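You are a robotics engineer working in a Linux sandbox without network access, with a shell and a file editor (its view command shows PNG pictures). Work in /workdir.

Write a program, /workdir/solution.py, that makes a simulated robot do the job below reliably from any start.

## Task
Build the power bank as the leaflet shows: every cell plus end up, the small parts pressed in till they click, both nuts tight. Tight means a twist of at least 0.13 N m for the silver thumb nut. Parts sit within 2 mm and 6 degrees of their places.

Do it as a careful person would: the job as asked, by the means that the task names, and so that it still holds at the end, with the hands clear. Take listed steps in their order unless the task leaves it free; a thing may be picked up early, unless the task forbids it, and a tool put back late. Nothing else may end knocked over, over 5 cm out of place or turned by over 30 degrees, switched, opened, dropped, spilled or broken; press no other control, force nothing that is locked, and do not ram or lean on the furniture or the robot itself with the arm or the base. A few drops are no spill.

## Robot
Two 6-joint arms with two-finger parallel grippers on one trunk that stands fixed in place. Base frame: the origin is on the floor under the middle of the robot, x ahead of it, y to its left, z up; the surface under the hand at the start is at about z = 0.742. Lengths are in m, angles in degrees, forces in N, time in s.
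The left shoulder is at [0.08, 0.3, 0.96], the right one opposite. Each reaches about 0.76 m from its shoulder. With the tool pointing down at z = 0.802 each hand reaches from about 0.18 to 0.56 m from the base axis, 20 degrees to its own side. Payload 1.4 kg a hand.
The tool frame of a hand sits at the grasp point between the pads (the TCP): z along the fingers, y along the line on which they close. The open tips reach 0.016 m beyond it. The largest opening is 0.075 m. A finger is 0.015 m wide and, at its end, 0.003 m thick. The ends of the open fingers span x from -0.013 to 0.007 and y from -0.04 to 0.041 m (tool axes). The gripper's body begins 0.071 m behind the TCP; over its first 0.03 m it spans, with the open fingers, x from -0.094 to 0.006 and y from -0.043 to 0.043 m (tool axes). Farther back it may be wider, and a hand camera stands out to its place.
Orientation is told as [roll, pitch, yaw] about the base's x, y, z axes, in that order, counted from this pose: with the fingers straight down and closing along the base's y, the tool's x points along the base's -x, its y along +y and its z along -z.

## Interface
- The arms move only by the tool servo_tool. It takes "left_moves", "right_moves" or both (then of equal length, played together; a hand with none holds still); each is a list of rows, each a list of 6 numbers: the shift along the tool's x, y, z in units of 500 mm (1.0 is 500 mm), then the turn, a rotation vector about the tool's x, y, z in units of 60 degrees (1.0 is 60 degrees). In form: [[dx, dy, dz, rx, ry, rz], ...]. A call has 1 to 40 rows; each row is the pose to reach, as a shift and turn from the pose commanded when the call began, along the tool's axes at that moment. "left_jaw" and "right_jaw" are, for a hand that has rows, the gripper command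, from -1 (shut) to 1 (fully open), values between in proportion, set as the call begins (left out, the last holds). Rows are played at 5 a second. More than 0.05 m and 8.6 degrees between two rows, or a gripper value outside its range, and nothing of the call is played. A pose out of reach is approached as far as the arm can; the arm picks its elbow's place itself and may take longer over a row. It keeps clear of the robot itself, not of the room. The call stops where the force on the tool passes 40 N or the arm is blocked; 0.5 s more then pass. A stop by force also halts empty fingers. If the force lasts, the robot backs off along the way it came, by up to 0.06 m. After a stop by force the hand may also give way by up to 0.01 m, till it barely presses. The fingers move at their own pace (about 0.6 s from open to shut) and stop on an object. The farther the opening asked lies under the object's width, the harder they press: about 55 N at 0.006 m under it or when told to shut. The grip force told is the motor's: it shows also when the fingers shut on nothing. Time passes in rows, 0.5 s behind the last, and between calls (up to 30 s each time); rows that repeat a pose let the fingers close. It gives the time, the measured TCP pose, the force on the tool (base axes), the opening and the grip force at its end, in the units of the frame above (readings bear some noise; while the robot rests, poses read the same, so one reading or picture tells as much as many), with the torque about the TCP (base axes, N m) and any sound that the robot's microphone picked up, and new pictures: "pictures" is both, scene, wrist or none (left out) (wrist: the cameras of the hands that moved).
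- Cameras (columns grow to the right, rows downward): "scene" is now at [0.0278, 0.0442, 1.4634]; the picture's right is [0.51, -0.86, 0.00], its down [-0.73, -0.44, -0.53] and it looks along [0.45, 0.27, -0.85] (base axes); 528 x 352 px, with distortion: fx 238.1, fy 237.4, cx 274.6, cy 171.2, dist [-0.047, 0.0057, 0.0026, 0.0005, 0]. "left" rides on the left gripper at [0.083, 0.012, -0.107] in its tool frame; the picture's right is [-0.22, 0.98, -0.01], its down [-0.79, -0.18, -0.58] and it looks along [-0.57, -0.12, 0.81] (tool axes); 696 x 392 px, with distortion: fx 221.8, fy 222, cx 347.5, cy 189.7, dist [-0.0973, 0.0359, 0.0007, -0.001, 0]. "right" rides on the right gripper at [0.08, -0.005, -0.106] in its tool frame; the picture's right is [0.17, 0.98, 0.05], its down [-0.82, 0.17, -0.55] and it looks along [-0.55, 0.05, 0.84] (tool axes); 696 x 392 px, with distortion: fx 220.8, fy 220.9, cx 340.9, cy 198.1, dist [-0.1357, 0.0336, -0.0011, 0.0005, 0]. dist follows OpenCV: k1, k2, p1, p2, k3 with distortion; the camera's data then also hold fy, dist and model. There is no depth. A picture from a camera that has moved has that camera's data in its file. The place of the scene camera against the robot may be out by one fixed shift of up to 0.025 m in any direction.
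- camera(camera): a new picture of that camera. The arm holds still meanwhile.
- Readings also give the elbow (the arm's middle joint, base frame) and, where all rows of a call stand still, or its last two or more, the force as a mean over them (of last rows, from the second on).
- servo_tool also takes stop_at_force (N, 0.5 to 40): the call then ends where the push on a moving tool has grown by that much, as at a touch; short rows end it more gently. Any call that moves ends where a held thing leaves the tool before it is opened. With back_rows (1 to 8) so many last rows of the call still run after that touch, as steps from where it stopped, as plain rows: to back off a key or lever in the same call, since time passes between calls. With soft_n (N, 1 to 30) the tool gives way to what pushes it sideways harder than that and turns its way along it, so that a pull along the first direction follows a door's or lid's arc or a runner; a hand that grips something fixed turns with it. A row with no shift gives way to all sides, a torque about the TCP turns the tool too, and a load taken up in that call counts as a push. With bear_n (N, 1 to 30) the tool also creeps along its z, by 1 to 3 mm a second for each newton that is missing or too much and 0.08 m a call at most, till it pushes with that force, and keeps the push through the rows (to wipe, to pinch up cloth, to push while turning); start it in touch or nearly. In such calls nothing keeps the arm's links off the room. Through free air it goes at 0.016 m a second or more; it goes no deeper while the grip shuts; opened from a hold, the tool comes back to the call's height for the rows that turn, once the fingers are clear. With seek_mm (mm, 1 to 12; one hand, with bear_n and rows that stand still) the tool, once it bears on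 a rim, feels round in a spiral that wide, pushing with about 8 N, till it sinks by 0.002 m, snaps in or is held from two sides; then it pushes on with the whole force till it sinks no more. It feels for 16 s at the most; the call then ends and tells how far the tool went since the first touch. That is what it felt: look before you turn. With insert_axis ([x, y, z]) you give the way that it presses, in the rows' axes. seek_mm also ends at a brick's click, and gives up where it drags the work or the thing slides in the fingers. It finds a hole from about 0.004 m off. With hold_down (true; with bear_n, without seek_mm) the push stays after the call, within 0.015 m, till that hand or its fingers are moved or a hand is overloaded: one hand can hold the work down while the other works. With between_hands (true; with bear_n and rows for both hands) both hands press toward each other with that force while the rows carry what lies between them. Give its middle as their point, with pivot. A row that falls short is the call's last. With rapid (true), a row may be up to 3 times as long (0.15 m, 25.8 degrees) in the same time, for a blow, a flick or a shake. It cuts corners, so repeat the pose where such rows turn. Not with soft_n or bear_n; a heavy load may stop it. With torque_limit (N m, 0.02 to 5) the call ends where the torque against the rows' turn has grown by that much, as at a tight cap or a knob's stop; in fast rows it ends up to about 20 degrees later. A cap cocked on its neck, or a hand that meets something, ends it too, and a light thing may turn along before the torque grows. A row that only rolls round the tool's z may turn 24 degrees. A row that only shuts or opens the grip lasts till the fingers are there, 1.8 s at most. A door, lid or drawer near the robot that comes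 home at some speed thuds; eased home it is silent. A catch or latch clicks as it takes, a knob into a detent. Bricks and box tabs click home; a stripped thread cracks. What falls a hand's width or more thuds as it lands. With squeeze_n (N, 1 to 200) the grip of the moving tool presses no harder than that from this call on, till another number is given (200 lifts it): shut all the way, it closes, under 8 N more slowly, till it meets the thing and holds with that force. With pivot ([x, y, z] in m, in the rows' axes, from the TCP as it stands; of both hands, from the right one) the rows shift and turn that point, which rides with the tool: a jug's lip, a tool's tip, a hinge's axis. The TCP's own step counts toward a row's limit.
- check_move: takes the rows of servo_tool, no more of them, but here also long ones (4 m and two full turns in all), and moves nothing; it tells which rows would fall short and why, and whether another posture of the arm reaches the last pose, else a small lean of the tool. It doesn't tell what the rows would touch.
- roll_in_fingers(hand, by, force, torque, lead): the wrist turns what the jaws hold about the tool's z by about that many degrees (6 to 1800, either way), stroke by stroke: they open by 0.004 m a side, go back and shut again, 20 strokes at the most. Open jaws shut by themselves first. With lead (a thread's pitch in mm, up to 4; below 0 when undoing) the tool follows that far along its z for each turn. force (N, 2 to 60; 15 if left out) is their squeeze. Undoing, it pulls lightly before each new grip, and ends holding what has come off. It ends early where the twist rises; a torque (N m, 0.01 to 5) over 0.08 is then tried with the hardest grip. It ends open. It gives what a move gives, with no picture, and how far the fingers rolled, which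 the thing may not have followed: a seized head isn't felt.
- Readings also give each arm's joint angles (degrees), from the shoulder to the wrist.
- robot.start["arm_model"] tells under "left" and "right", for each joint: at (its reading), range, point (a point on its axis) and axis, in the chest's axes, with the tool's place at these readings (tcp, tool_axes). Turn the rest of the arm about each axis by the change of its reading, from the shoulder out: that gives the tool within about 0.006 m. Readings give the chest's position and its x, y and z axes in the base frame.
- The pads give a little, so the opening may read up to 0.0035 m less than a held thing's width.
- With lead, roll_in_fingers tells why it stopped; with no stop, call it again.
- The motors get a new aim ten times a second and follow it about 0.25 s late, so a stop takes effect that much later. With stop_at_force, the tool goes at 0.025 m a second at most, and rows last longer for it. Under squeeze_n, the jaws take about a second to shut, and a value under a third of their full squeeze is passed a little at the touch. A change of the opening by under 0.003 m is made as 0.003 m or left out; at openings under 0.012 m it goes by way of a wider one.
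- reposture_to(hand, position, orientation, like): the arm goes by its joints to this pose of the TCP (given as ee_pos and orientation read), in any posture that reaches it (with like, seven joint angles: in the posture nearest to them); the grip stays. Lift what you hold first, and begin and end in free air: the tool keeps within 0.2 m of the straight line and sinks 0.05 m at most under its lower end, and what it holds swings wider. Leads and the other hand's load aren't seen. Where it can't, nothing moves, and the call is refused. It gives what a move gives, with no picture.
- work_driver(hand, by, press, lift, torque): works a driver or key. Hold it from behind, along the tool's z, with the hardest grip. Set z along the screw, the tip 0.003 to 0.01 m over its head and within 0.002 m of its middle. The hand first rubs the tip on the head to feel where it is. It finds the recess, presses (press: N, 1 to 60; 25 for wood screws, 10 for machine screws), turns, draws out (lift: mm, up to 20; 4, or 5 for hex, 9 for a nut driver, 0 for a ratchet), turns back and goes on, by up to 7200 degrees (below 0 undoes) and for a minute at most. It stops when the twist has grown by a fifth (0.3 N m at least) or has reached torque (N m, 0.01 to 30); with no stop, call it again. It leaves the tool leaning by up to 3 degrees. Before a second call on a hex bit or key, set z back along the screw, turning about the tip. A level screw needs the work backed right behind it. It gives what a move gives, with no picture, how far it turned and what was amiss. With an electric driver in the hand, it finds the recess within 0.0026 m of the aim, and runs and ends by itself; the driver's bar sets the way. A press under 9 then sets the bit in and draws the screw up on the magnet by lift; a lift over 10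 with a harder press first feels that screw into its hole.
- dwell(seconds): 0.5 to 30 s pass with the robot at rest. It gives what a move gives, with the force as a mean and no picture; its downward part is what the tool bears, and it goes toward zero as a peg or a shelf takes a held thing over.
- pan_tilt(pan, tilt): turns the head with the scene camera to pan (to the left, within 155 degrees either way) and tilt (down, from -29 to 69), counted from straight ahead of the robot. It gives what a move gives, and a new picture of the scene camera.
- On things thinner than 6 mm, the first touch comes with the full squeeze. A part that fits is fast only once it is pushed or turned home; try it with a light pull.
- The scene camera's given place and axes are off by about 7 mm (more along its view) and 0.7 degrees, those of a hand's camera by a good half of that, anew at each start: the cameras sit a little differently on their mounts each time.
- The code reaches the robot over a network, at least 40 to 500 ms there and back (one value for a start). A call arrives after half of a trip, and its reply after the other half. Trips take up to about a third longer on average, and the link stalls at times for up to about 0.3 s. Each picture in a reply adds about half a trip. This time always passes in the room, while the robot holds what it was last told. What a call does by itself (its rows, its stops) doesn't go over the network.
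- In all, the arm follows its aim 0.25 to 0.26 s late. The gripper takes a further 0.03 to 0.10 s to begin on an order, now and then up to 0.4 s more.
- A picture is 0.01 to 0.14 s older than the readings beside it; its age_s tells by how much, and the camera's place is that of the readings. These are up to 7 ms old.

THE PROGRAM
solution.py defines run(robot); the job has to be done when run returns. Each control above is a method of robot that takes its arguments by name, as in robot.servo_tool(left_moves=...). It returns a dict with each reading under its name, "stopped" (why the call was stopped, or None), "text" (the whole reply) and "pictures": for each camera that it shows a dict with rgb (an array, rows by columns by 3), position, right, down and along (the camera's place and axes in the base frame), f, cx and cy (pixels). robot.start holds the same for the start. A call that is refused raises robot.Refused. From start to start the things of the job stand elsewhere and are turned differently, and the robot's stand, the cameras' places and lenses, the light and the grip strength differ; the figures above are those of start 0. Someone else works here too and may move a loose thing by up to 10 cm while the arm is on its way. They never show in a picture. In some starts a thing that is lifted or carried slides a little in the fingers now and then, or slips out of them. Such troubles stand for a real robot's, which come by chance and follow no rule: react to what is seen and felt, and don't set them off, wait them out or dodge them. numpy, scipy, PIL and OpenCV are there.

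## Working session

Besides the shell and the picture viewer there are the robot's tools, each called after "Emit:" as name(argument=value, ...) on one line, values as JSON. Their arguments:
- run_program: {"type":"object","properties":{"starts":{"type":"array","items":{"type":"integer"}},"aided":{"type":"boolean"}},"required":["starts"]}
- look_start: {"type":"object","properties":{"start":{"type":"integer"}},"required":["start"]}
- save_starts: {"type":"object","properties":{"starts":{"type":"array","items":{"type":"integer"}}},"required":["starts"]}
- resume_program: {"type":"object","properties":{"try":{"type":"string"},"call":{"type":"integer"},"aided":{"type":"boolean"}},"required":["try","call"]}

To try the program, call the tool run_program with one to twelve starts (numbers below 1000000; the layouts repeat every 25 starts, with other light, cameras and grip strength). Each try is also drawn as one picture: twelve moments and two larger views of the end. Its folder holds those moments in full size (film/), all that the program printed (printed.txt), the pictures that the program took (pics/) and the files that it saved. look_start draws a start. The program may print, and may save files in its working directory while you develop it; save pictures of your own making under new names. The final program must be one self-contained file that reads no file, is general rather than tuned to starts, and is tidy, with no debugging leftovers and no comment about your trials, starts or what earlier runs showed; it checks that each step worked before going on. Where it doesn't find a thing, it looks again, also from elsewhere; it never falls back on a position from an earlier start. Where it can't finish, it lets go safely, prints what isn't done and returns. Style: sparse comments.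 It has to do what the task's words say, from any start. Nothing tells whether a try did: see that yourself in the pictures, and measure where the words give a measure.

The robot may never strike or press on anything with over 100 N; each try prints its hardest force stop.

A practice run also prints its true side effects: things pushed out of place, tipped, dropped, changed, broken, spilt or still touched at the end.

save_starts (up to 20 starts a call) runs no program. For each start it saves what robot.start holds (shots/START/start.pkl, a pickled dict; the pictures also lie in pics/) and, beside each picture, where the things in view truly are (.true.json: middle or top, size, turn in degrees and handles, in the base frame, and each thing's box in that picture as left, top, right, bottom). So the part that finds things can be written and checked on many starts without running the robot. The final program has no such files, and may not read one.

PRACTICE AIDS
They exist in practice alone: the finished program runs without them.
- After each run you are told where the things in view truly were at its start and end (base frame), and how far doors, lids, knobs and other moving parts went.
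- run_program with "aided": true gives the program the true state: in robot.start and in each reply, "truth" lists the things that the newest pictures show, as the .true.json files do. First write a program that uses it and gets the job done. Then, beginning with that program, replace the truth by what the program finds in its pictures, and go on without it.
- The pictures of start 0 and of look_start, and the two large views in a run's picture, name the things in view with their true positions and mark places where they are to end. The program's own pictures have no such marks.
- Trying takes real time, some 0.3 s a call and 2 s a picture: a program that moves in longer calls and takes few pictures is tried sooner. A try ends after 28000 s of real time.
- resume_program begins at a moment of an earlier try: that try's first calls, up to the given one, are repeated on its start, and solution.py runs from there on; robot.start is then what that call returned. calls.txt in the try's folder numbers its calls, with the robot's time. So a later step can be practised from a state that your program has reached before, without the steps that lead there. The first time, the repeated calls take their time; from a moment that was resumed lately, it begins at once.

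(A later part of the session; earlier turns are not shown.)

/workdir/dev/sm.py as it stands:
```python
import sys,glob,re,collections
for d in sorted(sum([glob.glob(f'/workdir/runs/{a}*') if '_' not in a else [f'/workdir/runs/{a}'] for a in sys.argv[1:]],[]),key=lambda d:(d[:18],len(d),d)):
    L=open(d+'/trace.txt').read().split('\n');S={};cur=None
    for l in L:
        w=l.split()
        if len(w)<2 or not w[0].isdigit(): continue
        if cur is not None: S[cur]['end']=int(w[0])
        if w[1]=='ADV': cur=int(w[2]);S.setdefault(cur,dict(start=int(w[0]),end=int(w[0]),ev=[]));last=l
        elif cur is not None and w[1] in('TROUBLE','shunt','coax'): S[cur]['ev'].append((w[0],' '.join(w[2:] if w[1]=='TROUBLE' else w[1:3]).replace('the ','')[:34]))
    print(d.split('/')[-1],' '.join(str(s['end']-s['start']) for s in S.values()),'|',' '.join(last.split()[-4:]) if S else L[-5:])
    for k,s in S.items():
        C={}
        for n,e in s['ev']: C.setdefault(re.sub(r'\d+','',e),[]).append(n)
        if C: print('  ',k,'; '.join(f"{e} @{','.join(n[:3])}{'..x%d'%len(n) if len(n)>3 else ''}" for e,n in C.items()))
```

```bash
cd /workdir && (time dev/r < /tmp/smoke.py) 2>&1 | tail -30; cat dev/rv.py | head -70; head -30 src/00_geom.py; tail -40 src/70_job.py
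```

```text
shunt top plate left 9.0 [340.   -40.   750.36] 1.0
   miss [0.54 0.86 0.31] 0.6 0
  gap 52.0 50.1
plan green cell [498.54 357.88 755.86] None inf None
shunt green cell left 3.2 [401.55  44.16 756.73] -0.0
   miss [2.1  0.3  0.13] 1.4 0
   miss [ 0.37  0.05 -0.01] 0.2 0
  gap 17.5 18.2
right 33 [56. 58. 59. 61. 62. 63. 65. 66. 67. 68. 69. 70. 70. 71. 71. 71. 71. 71. 71. 71. 70. 70. 69. 68. 67. 66. 65. 63. 62. 60. 59. 58. 56.]
False 1487
   depth [-0.86  1.08 -4.45  0.32  0.36 -0.  ] [0 0 0] stir
049.209 713 True
   depth [-10.04  14.02 -31.93   3.86   3.18   0.42] [0 0 0] hook
049.209 713 True
   depth [-13.24  -7.81 -20.58  -2.23   3.42   0.29] [0 0 0] hook
049.221 1204 False
   depth [ -1.76  -2.22 -10.38  -1.18   0.89   0.01] [0 0 0] seek
049.221 1204 True
   depth [-0.58 -1.22 -4.49 -0.57  0.25  0.  ] [0 0 0] stir
049.221 727 True
   depth [ -8.46 -12.24 -21.35  -3.08   2.14   0.06] [0 0 0] hook
049.221 727 True
   depth [-10.93  -4.5  -19.51  -1.12   3.32  -0.09] [0 0 0] hook
049.221 995 False
   depth [ -2.45   0.78 -10.17   0.4    1.4    0.01] [0 0 0] seek
049.221 995 True

real	0m41.675s
user	0m40.322s
sys	0m0.820s
"""offline replay of a logged try"""
import sys;sys.path.insert(0,'/workdir/dev')
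from go import *
import tt
env.trace=lambda *a:None
def loud(*keys): env.trace=lambda *a:(not keys or a[0].strip() in keys) and print(*a)
class Try:
    def __init__(s,run):
        s.run=run if '_' in run else run.replace('.','_start');s.dir=f'/workdir/runs/{s.run}';L=load(s.dir,False)
        s.L={d['n']:d for d in L};s.marks=sorted(int(os.path.basename(f)[:-4]) for f in glob.glob(s.dir+'/st/*'));s._X=None
    def state(s,call):
        b=state(f'{s.dir}/st/{max([m for m in s.marks if m<=call] or s.marks[:1])}.pkl');return b
    def pics(s,a,z): return [n for n in range(a,z+1) if n in s.L and set(s.L[n]['pictures'])-{'scene'} and s.L[n]['call']=='camera']
    def view(s,b,n):
        d=s.L[n];a=next(a for a in b.arms if a.side in d['pictures']);p=dict(d['pictures'][a.side]);p['rgb']=cv2.imread(p['file'])[...,::-1].copy()
        for x in b.arms: x.read(d)
        a.view=None;a.picture=lambda:View(p,a.calibration,a.reading,a.gap);v=b.look(a);del a.picture;v.n,v.side=n,a.side;return v
    def views(s,b,a,z): return [s.view(b,n) for n in s.pics(a,z)]
    def truth(s,key,a,z=None):
        """true things, as last seen in the calls a..z"""
        out=[]
        for n in range(a,(z or a)+1):
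            for t in s.L.get(n,{}).get('truth') or []:
                if key in t['name']: out=[o for o in out if o['name']!=t['name'] or norm(np.subtract(o['centre'],t['centre']))>.008 and ('cell' in t['name'] or 'nut' in t['name'])]+[t]
        return out
    @property
    def X(s):
        if s._X is None:
            import io
            with contextlib.redirect_stdout(io.StringIO()): s._X=compare(s.state(0).scene,s.truth('',0,s.marks[0]))
        return s._X
    def where(s,t): return apply(s.X,t['centre'])
def label(im,t): cv2.putText(im,str(t),(2,11),0,.4,(0,255,255));return im
def crop(v,c,w=.1,px=220,aspect=.8,gamma=.7): return label(lookat(v,np.array(c),w,w*aspect,w/px,gamma)[0],f'{v.n}{v.side[0]}')
def out(ims,width=1400):
    os.system('rm -f /workdir/v/a.png');sheet(ims,'/workdir/v/a.png',width)
os.system('rm -f /workdir/v/a.png')
def track(t,key,a,z,T,mid,near=.04,tol=.7):
    """true middle of things near the seat pose T, in its frame (mm), and tilt"""
    o,last=[],[]
    for n in range(a,z+1):
        now=[(apply(inv(T),t.where(x))/MM-[0,0,mid],x) for x in t.truth(key,n)];now=[x for x in now if norm(x[0][:2])<near/MM]
        for p,x in now:
            if not any(norm(p-q)<tol for q in last): o.append(f"{n}[{p[0]:.1f} {p[1]:.1f} {p[2]:.1f} T{x['tilt']}]")
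        if now: last=[p for p,_ in now]
    print(' '.join(o))
def hist(run,side,a,z):
    """aims and readings of an arm"""
    t=Try(run);m=max(k for k in t.marks if k<=a);b=t.state(m);arm=b.arms[side=='right'];C=arm.command
    for n in range(m+1,z+1):
        d=t.L[n];rows=(d.get('kw') or {}).get(side+'_moves')
        if rows:
            C=C@nudge(np.array(rows[-1])*np.repeat([.5,60*DEG],3));arm.read(d)
            if n>=a: aim=inverse(arm.base,C);print(n,len(rows),'aim',*(aim/DEG).round(1),'| read-aim',*((arm.reading-aim)/DEG).round(1),'|',*((arm.read_pose-C)[:3,3]/MM).round(1))
"""Builds the power bank with two arms, guided by the hand cameras."""
import collections
import contextlib
import functools
import heapq
import itertools

import cv2
import numpy as np
import scipy.sparse as sparse
from scipy import linalg, ndimage, optimize
from scipy.spatial import cKDTree
from scipy.spatial.distance import cdist
from scipy.spatial.transform import Rotation

cv2.setNumThreads(1)

MM = 0.001
DEG = np.pi / 180
UP = np.array([0.0, 0.0, 1.0])
TABLE_GUESS = 0.742
RANDOM = np.random.default_rng(0)


class Trouble(Exception):
    """A step did not work out."""


# ---------------------------------------------------------------- geometry

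            self.fetch(seat)
        return None

    def carry_out(self, step):
        seat, self.setbacks, reason = Seat(step, self.scene), 0, f"the {step.name} does not go home"
        for _ in range(60):
            try:
                thing = self.advance(seat)
            except (Trouble, ValueError, self.robot.Refused) as trouble:
                trace("TROUBLE", trouble, __import__("traceback").format_exc() if isinstance(trouble, ValueError) else "")
                thing, reason, self.setbacks = None, str(trouble), self.setbacks + 1
            if thing:
                thing.T = seat.nearest(thing)
                self.scene.stack.append(thing)
                return
            if self.setbacks > 12:
                break
        raise Trouble(reason)

    def withdraw(self):
        for arm in sorted(self.arms, key=lambda arm: not arm.held) * 2 if self.scene else []:
            with contextlib.suppress(Trouble, self.robot.Refused):
                if arm.held:
                    self.set_aside(arm)
                if norm(arm.q - arm.rest) > 10 * DEG:
                    self.park(arm)


def run(robot):
    builder, steps = Builder(robot), list(STEPS)
    try:
        builder.take_stock()
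        while steps:
            builder.carry_out(steps[0])
            steps.pop(0)
        print("The power bank is built.")
    except Exception as trouble:
        print(f"Stopped: {trouble}. Not done: {', '.join(step.name for step in steps)}.")
    finally:
        builder.withdraw()
```

Emit:
run_program(starts=[402,405,410,412,423,426,429,432,434,438,441,443], aided=true)

```text
start 402: the program ran to its end; ended at 4089 s after 1361 calls; force stops 0; side effects: none; picture: runs/055_start402/film.png
truly, at the start (base frame, m): pink round cell middle [0.579, 0.262, 0.77], turned -67.0 degrees; pink round cell middle [0.526, 0.172, 0.77], turned 69.0 degrees; pink round cell middle [0.396, 0.24, 0.765], turned -170.0 degrees; pink round cell middle [0.605, 0.307, 0.77], turned -25.0 degrees; green round cell middle [0.481, 0.198, 0.77], turned -76.0 degrees; green round cell middle [0.507, 0.243, 0.77], turned -180.0 degrees; green round cell middle [0.493, 0.307, 0.765], turned 133.0 degrees; green round cell middle [0.553, 0.217, 0.77], turned 55.0 degrees; teal case sleeve middle [0.671, 0.271, 0.768], turned 60.0 degrees; yellow contact plate middle [0.569, -0.159, 0.746], turned 90.0 degrees; black top plate middle [0.648, 0.093, 0.746], turned 121.0 degrees; blue charge board middle [0.494, -0.126, 0.746], turned -107.0 degrees; white port block middle [0.506, -0.289, 0.742], turned -125.0 degrees; square lamp chip middle [0.486, -0.254, 0.746], turned 101.0 degrees; silver thumb nut middle [0.555, 0.13, 0.738], turned -19.0 degrees; silver thumb nut middle [0.466, -0.203, 0.742], turned 91.0 degrees
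truly, at the end (base frame, m): teal case sleeve middle [0.488, 0.043, 0.793], turned -105.0 degrees; black top plate middle [0.488, 0.044, 0.832], turned -105.0 degrees; blue charge board middle [0.488, 0.043, 0.819], turned -105.0 degrees; white port block middle [0.481, 0.019, 0.827], turned -106.0 degrees; silver thumb nut middle [0.475, -0.006, 0.842], turned 4.0 degrees; silver thumb nut middle [0.501, 0.093, 0.842], turned 53.0 degrees; white lamp dome middle [0.488, 0.046, 0.839], turned 53.0 degrees; red push button middle [0.495, 0.07, 0.837], turned 157.0 degrees; gold phone body middle [0.392, -0.426, 0.747], turned 168.0 degrees; new phone screen middle [0.409, -0.342, 0.745], turned 168.0 degrees; grey parts mat middle [0.392, -0.426, 0.737], turned -102.0 degrees; black rubber bed middle [0.374, -0.509, 0.746], turned 168.0 degrees; wooden cell block middle [0.521, 0.256, 0.74], turned -127.0 degrees; blue parts mat middle [0.504, -0.182, 0.737], turned -95.0 degrees
built 18

start 405: the program ran to its end; ended at 2061 s after 734 calls; force stops 0; side effects: none; picture: runs/055_start405/film.png
truly, at the start (base frame, m): pink round cell middle [0.484, 0.38, 0.768], turned 66.0 degrees; pink round cell middle [0.53, 0.388, 0.768], turned -63.0 degrees; pink round cell middle [0.545, 0.295, 0.768], turned 139.0 degrees; pink round cell middle [0.491, 0.334, 0.768], turned 60.0 degrees; green round cell middle [0.538, 0.341, 0.768], turned -35.0 degrees; green round cell middle [0.523, 0.434, 0.768], turned 24.0 degrees; green round cell middle [0.322, 0.285, 0.763], turned -8.0 degrees; green round cell middle [0.499, 0.287, 0.768], turned 37.0 degrees; teal case sleeve middle [0.621, 0.351, 0.765], turned 104.0 degrees; yellow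 contact plate middle [0.704, -0.018, 0.746], turned -93.0 degrees; black top plate middle [0.671, 0.168, 0.746], turned -70.0 degrees; blue charge board middle [0.63, -0.017, 0.746], turned 122.0 degrees; white port block middle [0.426, 0.042, 0.74], turned -10.0 degrees; silver thumb nut middle [0.538, 0.223, 0.74], turned 80.0 degrees; silver thumb nut middle [0.54, -0.015, 0.743], turned -93.0 degrees; white lamp dome middle [0.543, -0.158, 0.741], turned -116.0 degrees
truly, at the end (base frame, m): pink round cell middle [0.538, 0.165, 0.774], turned 69.0 degrees; pink round cell middle [0.546, 0.126, 0.774], turned 161.0 degrees; pink round cell middle [0.542, 0.146, 0.774], turned 35.0 degrees; pink round cell middle [0.551, 0.107, 0.774], turned 57.0 degrees; green round cell middle [0.527, 0.122, 0.774], turned -35.0 degrees; green round cell middle [0.532, 0.103, 0.774], turned -123.0 degrees; green round cell middle [0.519, 0.161, 0.774], turned -94.0 degrees; green round cell middle [0.523, 0.142, 0.774], turned 21.0 degrees; teal case sleeve middle [0.621, 0.351, 0.765], turned 104.0 degrees; yellow contact plate middle [0.754, -0.031, 0.742], turned -180.0 degrees; black top plate middle [0.671, 0.168, 0.746], turned -70.0 degrees; blue charge board middle [0.391, -0.062, 0.735], turned -165.0 degrees; white port block middle [0.426, 0.042, 0.74], turned -10.0 degrees; square lamp chip middle [0.343, 0.021, 0.735], turned -120.0 degrees; silver thumb nut middle [0.538, 0.223, 0.74], turned 80.0 degrees; silver thumb nut middle [0.541, -0.014, 0.743], turned -93.0 degrees
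FAIL 8 contact plate no hand can take the contact plate

start 410: the program ran to its end; ended at 5261 s after 1818 calls; force stops 0; side effects: none; picture: runs/055_start410/film.png
truly, at the start (base frame, m): pink round cell middle [0.523, 0.34, 0.78], turned -34.0 degrees; pink round cell middle [0.493, 0.303, 0.78], turned -143.0 degrees; pink round cell middle [0.597, 0.28, 0.78], turned -156.0 degrees; pink round cell middle [0.53, 0.273, 0.78], turned -83.0 degrees; green round cell middle [0.487, 0.37, 0.78], turned -31.0 degrees; green round cell middle [0.56, 0.31, 0.78], turned -18.0 degrees; green round cell middle [0.305, 0.287, 0.776], turned 53.0 degrees; green round cell middle [0.567, 0.243, 0.78], turned 11.0 degrees; teal case sleeve middle [0.467, 0.495, 0.778], turned -156.0 degrees; yellow contact plate middle [0.648, -0.065, 0.758], turned 112.0 degrees; black top plate middle [0.613, 0.131, 0.758], turned 87.0 degrees; blue charge board middle [0.573, -0.032, 0.758], turned 90.0 degrees; white port block middle [0.394, 0.101, 0.752], turned -67.0 degrees; square lamp chip middle [0.575, -0.183, 0.758], turned -91.0 degrees; silver thumb nut middle [0.516, -0.128, 0.755], turned 11.0 degrees; silver thumb nut middle [0.428, -0.281, 0.751], turned -145.0 degrees
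truly, at the end (base frame, m): teal case sleeve middle [0.515, 0.107, 0.801], turned 99.0 degrees; black top plate middle [0.515, 0.107, 0.836], turned -81.0 degrees; white port block middle [0.518, 0.084, 0.832], turned -81.0 degrees; silver thumb nut middle [0.508, 0.153, 0.845], turned 80.0 degrees; silver thumb nut middle [0.522, 0.061, 0.845], turned 102.0 degrees; white lamp dome middle [0.716, -0.031, 0.754], turned 18.0 degrees; red push button middle [0.561, -0.159, 0.755], turned -146.0 degrees; wooden cell block middle [0.525, 0.306, 0.753], turned -40.0 degrees; new phone screen middle [0.603, -0.291, 0.757], turned -173.0 degrees; gold phone body middle [0.614, -0.38, 0.759], turned -173.0 degrees; grey parts mat middle [0.614, -0.38, 0.75], turned -83.0 degrees; black rubber bed middle [0.626, -0.468, 0.758], turned -173.0 degrees; blue parts mat middle [0.584, -0.096, 0.75], turned -87.0 degrees
CAP 16

start 412: the program ran to its end; ended at 4314 s after 1357 calls; force stops 0; side effects: none; picture: runs/055_start412/film.png
truly, at the start (base frame, m): pink round cell middle [0.402, 0.165, 0.78], turned -95.0 degrees; pink round cell middle [0.438, 0.266, 0.78], turned -54.0 degrees; pink round cell middle [0.472, 0.232, 0.78], turned 102.0 degrees; pink round cell middle [0.369, 0.2, 0.78], turned 26.0 degrees; green round cell middle [0.437, 0.198, 0.78], turned 165.0 degrees; green round cell middle [0.63, 0.086, 0.775], turned 65.0 degrees; green round cell middle [0.404, 0.233, 0.78], turned 18.0 degrees; green round cell middle [0.334, 0.166, 0.78], turned -17.0 degrees; teal case sleeve middle [0.616, 0.164, 0.778], turned 156.0 degrees; yellow contact plate middle [0.648, -0.218, 0.757], turned 94.0 degrees; black top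 plate middle [0.659, -0.024, 0.757], turned 98.0 degrees; blue charge board middle [0.576, -0.186, 0.757], turned -75.0 degrees; white port block middle [0.444, -0.079, 0.751], turned 91.0 degrees; square lamp chip middle [0.578, -0.324, 0.757], turned -97.0 degrees; silver thumb nut middle [0.633, -0.304, 0.754], turned -162.0 degrees; silver thumb nut middle [0.674, -0.328, 0.754], turned -106.0 degrees
truly, at the end (base frame, m): teal case sleeve middle [0.516, -0.006, 0.801], turned 87.0 degrees; black top plate middle [0.516, -0.007, 0.837], turned -93.0 degrees; white port block middle [0.515, -0.03, 0.833], turned 87.0 degrees; silver thumb nut middle [0.518, 0.04, 0.846], turned 33.0 degrees; silver thumb nut middle [0.513, -0.054, 0.846], turned 116.0 degrees; white lamp dome middle [0.516, -0.005, 0.843], turned -100.0 degrees; red push button middle [0.518, 0.018, 0.841], turned -102.0 degrees; new phone screen middle [0.444, -0.435, 0.757], turned -134.0 degrees; wooden cell block middle [0.393, 0.193, 0.752], turned -133.0 degrees; gold phone body middle [0.505, -0.494, 0.759], turned -134.0 degrees; grey parts mat middle [0.505, -0.494, 0.75], turned -44.0 degrees; black rubber bed middle [0.565, -0.553, 0.758], turned -134.0 degrees; blue parts mat middle [0.587, -0.243, 0.749], turned -88.0 degrees
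built 18

start 423: the program ran to its end; ended at 3795 s after 1357 calls; force stops 0; side effects: none; picture: runs/055_start423/film.png
truly, at the start (base frame, m): pink round cell middle [0.457, 0.419, 0.781], turned -36.0 degrees; pink round cell middle [0.502, 0.436, 0.781], turned -38.0 degrees; pink round cell middle [0.474, 0.373, 0.781], turned -105.0 degrees; pink round cell middle [0.537, 0.345, 0.781], turned -87.0 degrees; green round cell middle [0.509, 0.282, 0.781], turned 118.0 degrees; green round cell middle [0.451, 0.209, 0.777], turned 60.0 degrees; green round cell middle [0.52, 0.391, 0.781], turned -79.0 degrees; green round cell middle [0.357, 0.238, 0.777], turned -91.0 degrees; teal case sleeve middle [0.661, 0.301, 0.779], turned -100.0 degrees; yellow contact plate middle [0.639, -0.079, 0.759], turned -69.0 degrees; black top plate middle [0.681, 0.142, 0.758], turned 75.0 degrees; blue charge board middle [0.571, -0.051, 0.759], turned 115.0 degrees; white port block middle [0.438, 0.088, 0.752], turned -24.0 degrees; square lamp chip middle [0.573, -0.191, 0.759], turned -64.0 degrees; silver thumb nut middle [0.727, -0.187, 0.751], turned 13.0 degrees; silver thumb nut middle [0.473, -0.01, 0.751], turned 171.0 degrees
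truly, at the end (base frame, m): teal case sleeve middle [0.54, 0.106, 0.802], turned 95.0 degrees; yellow contact plate middle [0.539, 0.107, 0.823], turned -85.0 degrees; black top plate middle [0.54, 0.107, 0.84], turned -84.0 degrees; white port block middle [0.541, 0.083, 0.835], turned 94.0 degrees; silver thumb nut middle [0.544, 0.058, 0.849], turned -86.0 degrees; silver thumb nut middle [0.535, 0.154, 0.849], turned 6.0 degrees; white lamp dome middle [0.539, 0.109, 0.846], turned 73.0 degrees; red push button middle [0.537, 0.132, 0.844], turned 79.0 degrees; wooden cell block middle [0.505, 0.359, 0.753], turned -69.0 degrees; gold phone body middle [0.598, -0.375, 0.759], turned 180.0 degrees; new phone screen middle [0.599, -0.28, 0.757], turned 180.0 degrees; grey parts mat middle [0.598, -0.375, 0.75], turned -90.0 degrees; black rubber bed middle [0.598, -0.47, 0.757], turned 180.0 degrees
built 18

start 426: the program ran to its end; ended at 3121 s after 1132 calls; force stops 0; side effects: none; picture: runs/055_start426/film.png
truly, at the start (base frame, m): pink round cell middle [0.494, 0.647, 0.767], turned -4.0 degrees; pink round cell middle [0.465, 0.513, 0.772], turned -152.0 degrees; pink round cell middle [0.278, 0.578, 0.767], turned 40.0 degrees; pink round cell middle [0.357, 0.46, 0.767], turned 89.0 degrees; green round cell middle [0.468, 0.565, 0.772], turned 55.0 degrees; green round cell middle [0.463, 0.462, 0.772], turned -17.0 degrees; green round cell middle [0.419, 0.697, 0.767], turned -106.0 degrees; green round cell middle [0.28, 0.476, 0.767], turned 109.0 degrees; teal case sleeve middle [0.294, 0.339, 0.769], turned 36.0 degrees; yellow contact plate middle [0.649, 0.172, 0.748], turned 86.0 degrees; black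 top plate middle [0.549, 0.352, 0.748], turned -98.0 degrees; blue charge board middle [0.576, 0.189, 0.748], turned 105.0 degrees; white port block middle [0.339, 0.158, 0.741], turned -108.0 degrees; square lamp chip middle [0.59, 0.061, 0.748], turned 70.0 degrees; silver thumb nut middle [0.335, 0.253, 0.74], turned -35.0 degrees; silver thumb nut middle [0.255, 0.097, 0.74], turned -56.0 degrees
truly, at the end (base frame, m): teal case sleeve middle [0.457, 0.34, 0.794], turned 102.0 degrees; black top plate middle [0.456, 0.34, 0.833], turned -78.0 degrees; blue charge board middle [0.457, 0.339, 0.82], turned -78.0 degrees; white port block middle [0.462, 0.315, 0.828], turned 102.0 degrees; silver thumb nut middle [0.467, 0.29, 0.843], turned 101.0 degrees; silver thumb nut middle [0.446, 0.389, 0.843], turned 85.0 degrees; white lamp dome middle [0.456, 0.342, 0.839], turned 52.0 degrees; red push button middle [0.45, 0.366, 0.837], turned -162.0 degrees; wooden cell block middle [0.432, 0.539, 0.742], turned -93.0 degrees; black cell base middle [0.457, 0.34, 0.792], turned -78.0 degrees; black rubber bed middle [0.601, -0.222, 0.746], turned -168.0 degrees; gold phone body middle [0.581, -0.128, 0.748], turned -168.0 degrees; grey parts mat middle [0.581, -0.128, 0.739], turned -78.0 degrees; new phone screen middle [0.56, -0.034, 0.746], turned -168.0 degrees
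built 18

start 429: the program ran to its end; ended at 2617 s after 1062 calls; force stops 0; side effects: none; picture: runs/055_start429/film.png
truly, at the start (base frame, m): pink round cell middle [0.688, 0.162, 0.781], turned -125.0 degrees; pink round cell middle [0.676, 0.125, 0.781], turned -173.0 degrees; pink round cell middle [0.543, 0.157, 0.786], turned 14.0 degrees; pink round cell middle [0.549, 0.108, 0.786], turned 25.0 degrees; green round cell middle [0.593, 0.163, 0.786], turned -126.0 degrees; green round cell middle [0.605, 0.064, 0.786], turned -140.0 degrees; green round cell middle [0.653, 0.271, 0.781], turned 62.0 degrees; green round cell middle [0.556, 0.058, 0.786], turned -66.0 degrees; teal case sleeve middle [0.757, 0.157, 0.784], turned -125.0 degrees; yellow contact plate middle [0.63, -0.273, 0.763], turned 95.0 degrees; black top plate middle [0.695, -0.041, 0.763], turned 85.0 degrees; blue charge board middle [0.567, -0.226, 0.763], turned -89.0 degrees; white port block middle [0.345, -0.196, 0.757], turned -30.0 degrees; square lamp chip middle [0.531, -0.351, 0.763], turned 81.0 degrees; silver thumb nut middle [0.564, -0.331, 0.759], turned -155.0 degrees; silver thumb nut middle [0.342, -0.368, 0.755], turned 39.0 degrees
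truly, at the end (base frame, m): teal case sleeve middle [0.566, -0.063, 0.808], turned 75.0 degrees; yellow contact plate middle [0.566, -0.063, 0.829], turned -105.0 degrees; black top plate middle [0.714, -0.035, 0.763], turned 73.0 degrees; blue charge board middle [0.566, -0.063, 0.833], turned -105.0 degrees; white port block middle [0.56, -0.086, 0.841], turned -104.0 degrees; square lamp chip middle [0.567, -0.061, 0.836], turned 75.0 degrees; silver thumb nut middle [0.564, -0.331, 0.759], turned -155.0 degrees; silver thumb nut middle [0.342, -0.368, 0.755], turned 39.0 degrees; white lamp dome middle [0.451, -0.097, 0.758], turned -69.0 degrees; red push button middle [0.302, -0.108, 0.756], turned 50.0 degrees; new phone screen middle [0.504, -0.464, 0.762], turned 155.0 degrees; gold phone body middle [0.465, -0.546, 0.764], turned 155.0 degrees; grey parts mat middle [0.465, -0.546, 0.754], turned -115.0 degrees; black rubber bed middle [0.427, -0.627, 0.762], turned 155.0 degrees; blue parts mat middle [0.564, -0.279, 0.754], turned -105.0 degrees; wooden cell block middle [0.565, 0.129, 0.757], turned -86.0 degrees
FAIL 13 top plate the hand does not get to the top plate

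start 432: the program ran to its end; ended at 4444 s after 1624 calls; force stops 0; side effects: none; picture: runs/055_start432/film.png
truly, at the start (base frame, m): pink round cell middle [0.608, 0.293, 0.765], turned -163.0 degrees; pink round cell middle [0.438, 0.25, 0.77], turned -92.0 degrees; pink round cell middle [0.431, 0.203, 0.77], turned -125.0 degrees; pink round cell middle [0.423, 0.155, 0.77], turned -24.0 degrees; green round cell middle [0.576, 0.188, 0.765], turned -45.0 degrees; green round cell middle [0.47, 0.148, 0.77], turned -120.0 degrees; green round cell middle [0.488, 0.362, 0.765], turned -51.0 degrees; green round cell middle [0.478, 0.195, 0.77], turned -63.0 degrees; teal case sleeve middle [0.65, 0.205, 0.768], turned -75.0 degrees; yellow contact plate middle [0.615, -0.176, 0.748], turned -134.0 degrees; black top plate middle [0.654, 0.034, 0.748], turned -87.0 degrees; blue charge board middle [0.555, -0.131, 0.748], turned -117.0 degrees; white port block middle [0.546, -0.277, 0.746], turned 160.0 degrees; square lamp chip middle [0.51, -0.267, 0.748], turned 50.0 degrees; silver thumb nut middle [0.352, -0.191, 0.74], turned -117.0 degrees; silver thumb nut middle [0.334, 0.035, 0.74], turned 164.0 degrees
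truly, at the end (base frame, m): teal case sleeve middle [0.505, 0.037, 0.791], turned -96.0 degrees; black top plate middle [0.504, 0.037, 0.827], turned -96.0 degrees; white port block middle [0.502, 0.014, 0.823], turned -96.0 degrees; silver thumb nut middle [0.499, -0.01, 0.836], turned -107.0 degrees; silver thumb nut middle [0.51, 0.084, 0.836], turned 4.0 degrees; white lamp dome middle [0.505, 0.039, 0.833], turned 35.0 degrees; red push button middle [0.507, 0.062, 0.831], turned -27.0 degrees; gold phone body middle [0.473, -0.447, 0.749], turned 157.0 degrees; new phone screen middle [0.508, -0.364, 0.747], turned 157.0 degrees; grey parts mat middle [0.473, -0.447, 0.74], turned -113.0 degrees; black rubber bed middle [0.437, -0.531, 0.748], turned 157.0 degrees; wooden cell block middle [0.451, 0.228, 0.742], turned -102.0 degrees; blue parts mat middle [0.549, -0.187, 0.74], turned -106.0 degrees
built 18

start 434: the program ran to its end; ended at 5528 s after 1715 calls; force stops 0; side effects: none; picture: runs/055_start434/film.png
truly, at the start (base frame, m): pink round cell middle [0.525, 0.222, 0.786], turned -123.0 degrees; pink round cell middle [0.469, 0.182, 0.786], turned -51.0 degrees; pink round cell middle [0.509, 0.126, 0.786], turned -77.0 degrees; pink round cell middle [0.461, 0.134, 0.786], turned -76.0 degrees; green round cell middle [0.485, 0.279, 0.786], turned -57.0 degrees; green round cell middle [0.477, 0.231, 0.786], turned -121.0 degrees; green round cell middle [0.534, 0.271, 0.786], turned -111.0 degrees; green round cell middle [0.517, 0.174, 0.786], turned -91.0 degrees; teal case sleeve middle [0.616, 0.159, 0.783], turned 69.0 degrees; yellow contact plate middle [0.601, -0.233, 0.764], turned -83.0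 degrees; black top plate middle [0.639, -0.052, 0.763], turned 66.0 degrees; blue charge board middle [0.539, -0.188, 0.764], turned 92.0 degrees; white port block middle [0.305, -0.169, 0.756], turned -148.0 degrees; square lamp chip middle [0.506, -0.322, 0.764], turned 80.0 degrees; silver thumb nut middle [0.486, -0.334, 0.76], turned -35.0 degrees; silver thumb nut middle [0.402, -0.08, 0.755], turned -14.0 degrees
truly, at the end (base frame, m): teal case sleeve middle [0.536, -0.015, 0.807], turned -104.0 degrees; black top plate middle [0.536, -0.016, 0.844], turned -103.0 degrees; white port block middle [0.531, -0.038, 0.839], turned -104.0 degrees; silver thumb nut middle [0.548, 0.031, 0.853], turned 71.0 degrees; silver thumb nut middle [0.525, -0.062, 0.853], turned -84.0 degrees; white lamp dome middle [0.744, -0.281, 0.758], turned -161.0 degrees; red push button middle [0.195, -0.147, 0.756], turned -113.0 degrees; new phone screen middle [0.467, -0.398, 0.761], turned 166.0 degrees; gold phone body middle [0.445, -0.49, 0.764], turned 166.0 degrees; grey parts mat middle [0.445, -0.49, 0.754], turned -104.0 degrees; black rubber bed middle [0.422, -0.583, 0.762], turned 166.0 degrees; blue parts mat middle [0.536, -0.243, 0.755], turned -105.0 degrees; wooden cell block middle [0.49, 0.2, 0.757], turned -100.0 degrees
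CAP 16

start 438: the program ran to its end; ended at 3233 s after 1250 calls; force stops 0; side effects: none; picture: runs/055_start438/film.png
truly, at the start (base frame, m): pink round cell middle [0.555, 0.409, 0.78], turned -142.0 degrees; pink round cell middle [0.552, 0.356, 0.78], turned -157.0 degrees; pink round cell middle [0.351, 0.225, 0.775], turned 169.0 degrees; pink round cell middle [0.495, 0.252, 0.78], turned -30.0 degrees; green round cell middle [0.55, 0.303, 0.78], turned 85.0 degrees; green round cell middle [0.548, 0.25, 0.78], turned 73.0 degrees; green round cell middle [0.502, 0.412, 0.78], turned -107.0 degrees; green round cell middle [0.497, 0.305, 0.78], turned 165.0 degrees; teal case sleeve middle [0.631, 0.297, 0.778], turned 87.0 degrees; yellow contact plate middle [0.564, -0.115, 0.754], turned -81.0 degrees; black top plate middle [0.581, 0.091, 0.755], turned -84.0 degrees; blue charge board middle [0.496, -0.079, 0.754], turned 101.0 degrees; white port block middle [0.662, -0.046, 0.748], turned -173.0 degrees; square lamp chip middle [0.49, -0.222, 0.754], turned -93.0 degrees; silver thumb nut middle [0.336, -0.051, 0.747], turned -148.0 degrees; silver thumb nut middle [0.426, -0.073, 0.751], turned 12.0 degrees
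truly, at the end (base frame, m): teal case sleeve middle [0.47, 0.079, 0.803], turned -92.0 degrees; black top plate middle [0.469, 0.079, 0.843], turned -92.0 degrees; white port block middle [0.469, 0.054, 0.838], turned -93.0 degrees; silver thumb nut middle [0.471, 0.131, 0.853], turned 157.0 degrees; silver thumb nut middle [0.468, 0.027, 0.853], turned -90.0 degrees; white lamp dome middle [0.469, 0.081, 0.85], turned 80.0 degrees; red push button middle [0.47, 0.106, 0.848], turned 109.0 degrees; new phone screen middle [0.478, -0.309, 0.753], turned 178.0 degrees; gold phone body middle [0.474, -0.405, 0.756], turned 178.0 degrees; grey parts mat middle [0.474, -0.405, 0.746], turned -92.0 degrees; black rubber bed middle [0.471, -0.5, 0.754], turned 178.0 degrees; wooden cell block middle [0.517, 0.331, 0.749], turned -95.0 degrees; blue parts mat middle [0.502, -0.136, 0.746], turned -93.0 degrees; black cell base middle [0.47, 0.079, 0.801], turned -92.0 degrees
built 18

start 441: the program ran to its end; ended at 4139 s after 1636 calls; force stops 0; side effects: none; picture: runs/055_start441/film.png
truly, at the start (base frame, m): pink round cell middle [0.501, 0.098, 0.775], turned -27.0 degrees; pink round cell middle [0.502, 0.247, 0.775], turned -107.0 degrees; pink round cell middle [0.486, 0.203, 0.775], turned -59.0 degrees; pink round cell middle [0.531, 0.187, 0.775], turned 167.0 degrees; green round cell middle [0.516, 0.143, 0.775], turned 51.0 degrees; green round cell middle [0.546, 0.232, 0.775], turned -138.0 degrees; green round cell middle [0.456, 0.113, 0.775], turned -51.0 degrees; green round cell middle [0.471, 0.158, 0.775], turned -167.0 degrees; teal case sleeve middle [0.609, 0.086, 0.772], turned -133.0 degrees;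 yellow contact plate middle [0.469, -0.272, 0.753], turned 43.0 degrees; black top plate middle [0.562, -0.111, 0.753], turned -141.0 degrees; blue charge board middle [0.424, -0.216, 0.753], turned 52.0 degrees; white port block middle [0.251, -0.046, 0.746], turned 122.0 degrees; square lamp chip middle [0.359, -0.33, 0.753], turned -131.0 degrees; silver thumb nut middle [0.573, -0.203, 0.745], turned 57.0 degrees; silver thumb nut middle [0.491, -0.385, 0.745], turned -107.0 degrees
truly, at the end (base frame, m): teal case sleeve middle [0.492, -0.06, 0.795], turned -125.0 degrees; black top plate middle [0.492, -0.061, 0.83], turned -125.0 degrees; white port block middle [0.479, -0.079, 0.826], turned 54.0 degrees; silver thumb nut middle [0.466, -0.098, 0.839], turned 78.0 degrees; silver thumb nut middle [0.518, -0.022, 0.839], turned -67.0 degrees; white lamp dome middle [0.493, -0.06, 0.836], turned 10.0 degrees; red push button middle [0.506, -0.041, 0.834], turned -44.0 degrees; new phone screen middle [0.296, -0.404, 0.753], turned 143.0 degrees; gold phone body middle [0.243, -0.475, 0.755], turned 143.0 degrees; grey parts mat middle [0.243, -0.475, 0.745], turned -127.0 degrees; blue parts mat middle [0.403, -0.267, 0.745], turned -120.0 degrees; black rubber bed middle [0.189, -0.546, 0.754], turned 143.0 degrees; wooden cell block middle [0.488, 0.167, 0.747], turned -107.0 degrees; orange pressure pad middle [0.192, -0.734, 0.743], turned -125.0 degrees
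built 18

start 443: the program ran to its end; ended at 4247 s after 1569 calls; force stops 0; side effects: none; picture: runs/055_start443/film.png
truly, at the start (base frame, m): pink round cell middle [0.624, 0.394, 0.781], turned -17.0 degrees; pink round cell middle [0.447, 0.486, 0.786], turned 75.0 degrees; pink round cell middle [0.495, 0.341, 0.786], turned -2.0 degrees; pink round cell middle [0.34, 0.336, 0.781], turned 19.0 degrees; green round cell middle [0.447, 0.437, 0.786], turned -62.0 degrees; green round cell middle [0.495, 0.438, 0.786], turned -52.0 degrees; green round cell middle [0.495, 0.389, 0.786], turned 87.0 degrees; green round cell middle [0.447, 0.389, 0.786], turned 45.0 degrees; teal case sleeve middle [0.314, 0.244, 0.783], turned -70.0 degrees; yellow contact plate middle [0.575, -0.011, 0.763], turned 73.0 degrees; black top plate middle [0.587, 0.259, 0.764], turned 96.0 degrees; blue charge board middle [0.516, 0.034, 0.763], turned 86.0 degrees; white port block middle [0.311, -0.119, 0.757], turned -52.0 degrees; square lamp chip middle [0.469, -0.09, 0.763], turned -136.0 degrees; silver thumb nut middle [0.345, 0.081, 0.756], turned -64.0 degrees; silver thumb nut middle [0.514, -0.06, 0.76], turned -119.0 degrees
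truly, at the end (base frame, m): teal case sleeve middle [0.474, 0.195, 0.806], turned 90.0 degrees; black top plate middle [0.473, 0.196, 0.843], turned -90.0 degrees; white port block middle [0.474, 0.173, 0.838], turned -90.0 degrees; silver thumb nut middle [0.474, 0.243, 0.852], turned -40.0 degrees; silver thumb nut middle [0.474, 0.148, 0.852], turned 168.0 degrees; white lamp dome middle [0.473, 0.198, 0.849], turned -148.0 degrees; red push button middle [0.473, 0.221, 0.847], turned -160.0 degrees; black rubber bed middle [0.442, -0.361, 0.763], turned 149.0 degrees; gold phone body middle [0.488, -0.284, 0.764], turned 149.0 degrees; grey parts mat middle [0.488, -0.284, 0.755], turned -121.0 degrees; wooden cell block middle [0.461, 0.413, 0.758], turned -94.0 degrees; new phone screen middle [0.534, -0.206, 0.762], turned 149.0 degrees; black cell base middle [0.474, 0.196, 0.805], turned -90.0 degrees; blue parts mat middle [0.506, -0.018, 0.755], turned -108.0 degrees; orange pressure pad middle [0.624, -0.492, 0.754], turned -121.0 degrees; small blue mat middle [0.581, 0.259, 0.755], turned -83.0 degrees
built 18
```

```bash
cd /workdir && python dev/sm.py 055; tail -3 /tmp/mem.log
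```

```text
055_start402 95 39 66 46 56 79 65 49 62 62 52 48 113 75 111 169 53 76 | t 4066 cpu 237
   0 pink cell slipped out of fingers @77
   4 green cell has moved @294
   5 green cell slipped out of fingers @360
   6 green cell has moved @429
   7 green cell has moved @494
   12 sleeve has moved @767
   13 shunt top @877
   15 nut is no longer where it was @1066
   17 dome is no longer where it was @1289
055_start405 50 42 45 47 111 64 62 72 196 | t 2035 cpu 218
   3 pink cell has moved @185
   5 green cell has moved @344,354
   6 green cell has moved @407
   8 shunt charge @538; coax contact @568,662,681..x4; contact plate was not what it seem @597; shunt lamp @613; shunt button @640; no hand can take contact plate @721,726,730
055_start410 55 42 36 37 247 40 52 99 133 65 48 40 79 56 189 552 3 | t 5250 cpu 305
   0 nut was not what it seemed @63
   4 green cell is not to be seen in it @385; nut was not what it seemed @415
   7 shunt green @554,582
   8 shunt contact @653,726; hand does not get to contact plate @684; coax contact @697
   9 shunt charge @786
   13 shunt top @1018
   15 button was not what it seemed @1315
055_start412 77 38 49 49 49 65 52 33 58 49 52 35 52 72 203 274 55 50 | t 4295 cpu 191
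   3 pink cell has moved @213
   4 green cell has moved @261
   5 green cell has moved @311
   6 green cell has moved @375
   9 charge board has moved @518
   13 shunt top @703; top plate has moved @737
055_start423 75 36 35 41 52 79 35 94 93 78 61 36 79 117 105 190 52 54 | t 3784 cpu 262
   5 green cell slipped out of fingers @295
   7 shunt green @398,428
   8 coax contact @492; shunt contact @520
   9 shunt charge @585; charge board has moved @609
   13 coax top @839; shunt top @858; top plate has moved @892
   15 coax nut @1061
   16 left arm fell short @1281
055_start426 86 74 39 38 41 47 46 38 110 45 52 36 50 35 110 104 78 58 | t 3112 cpu 202
   0 pink cell slipped out of fingers @73
   8 contact plate was not caught well @476; port block was not what it seemed @496
055_start429 57 43 53 67 46 53 63 82 42 83 40 34 127 227 | t 2533 cpu 198
   12 coax sleeve @708; shunt sleeve @728
   13 coax top @835,859,886..x4; right arm fell short @894; shunt top @923,953,995..x4; hand does not get to top plate @945,1058; no hand can take top plate @945,950; top plate was not caught well @981,1021
055_start432 64 52 120 48 61 62 41 45 36 33 47 49 131 232 140 300 58 60 | t 4433 cpu 211
   2 pink cell slipped out of fingers @172
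   12 sleeve slipped out of fingers @718
   13 left arm fell short @839
055_start434 113 76 70 62 60 57 52 71 55 38 56 30 93 96 210 392 139 | t 5516 cpu 280
   0 nut was not what it seemed @58; right arm fell short @101
   1 pink cell has moved @162,230
   2 pink cell has moved @238
   3 pink cell has moved @307
   6 green cell has moved @486
   7 green cell has moved @538
   12 shunt sleeve @785; sleeve has moved @806
   13 shunt top @878; top plate has moved @904
   16 shunt button @1576,1601,1629; button was not what it seemed @1659
055_start438 52 71 58 43 52 61 35 52 34 31 54 69 181 39 151 116 47 59 | t 3217 cpu 197
   11 coax port @588
   14 nut is no longer where it was @882
055_start441 78 40 82 48 51 57 50 65 53 65 42 42 93 41 400 275 53 56 | t 4129 cpu 191
   7 green cell has moved @454
   11 right arm fell short @680
055_start443 57 83 40 320 37 41 54 63 52 56 62 38 55 74 95 276 67 54 | t 4227 cpu 272
   0 nut was not what it seemed @52
   1 pink cell slipped out of fingers @116; nut was not what it seemed @140
   3 shunt pink @225,252; pink cell slipped out of fingers @287
   6 green cell has moved @627
   7 green cell has moved @681
   8 shunt contact @740tail: cannot open '/tmp/mem.log' for reading: No such file or directory
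```

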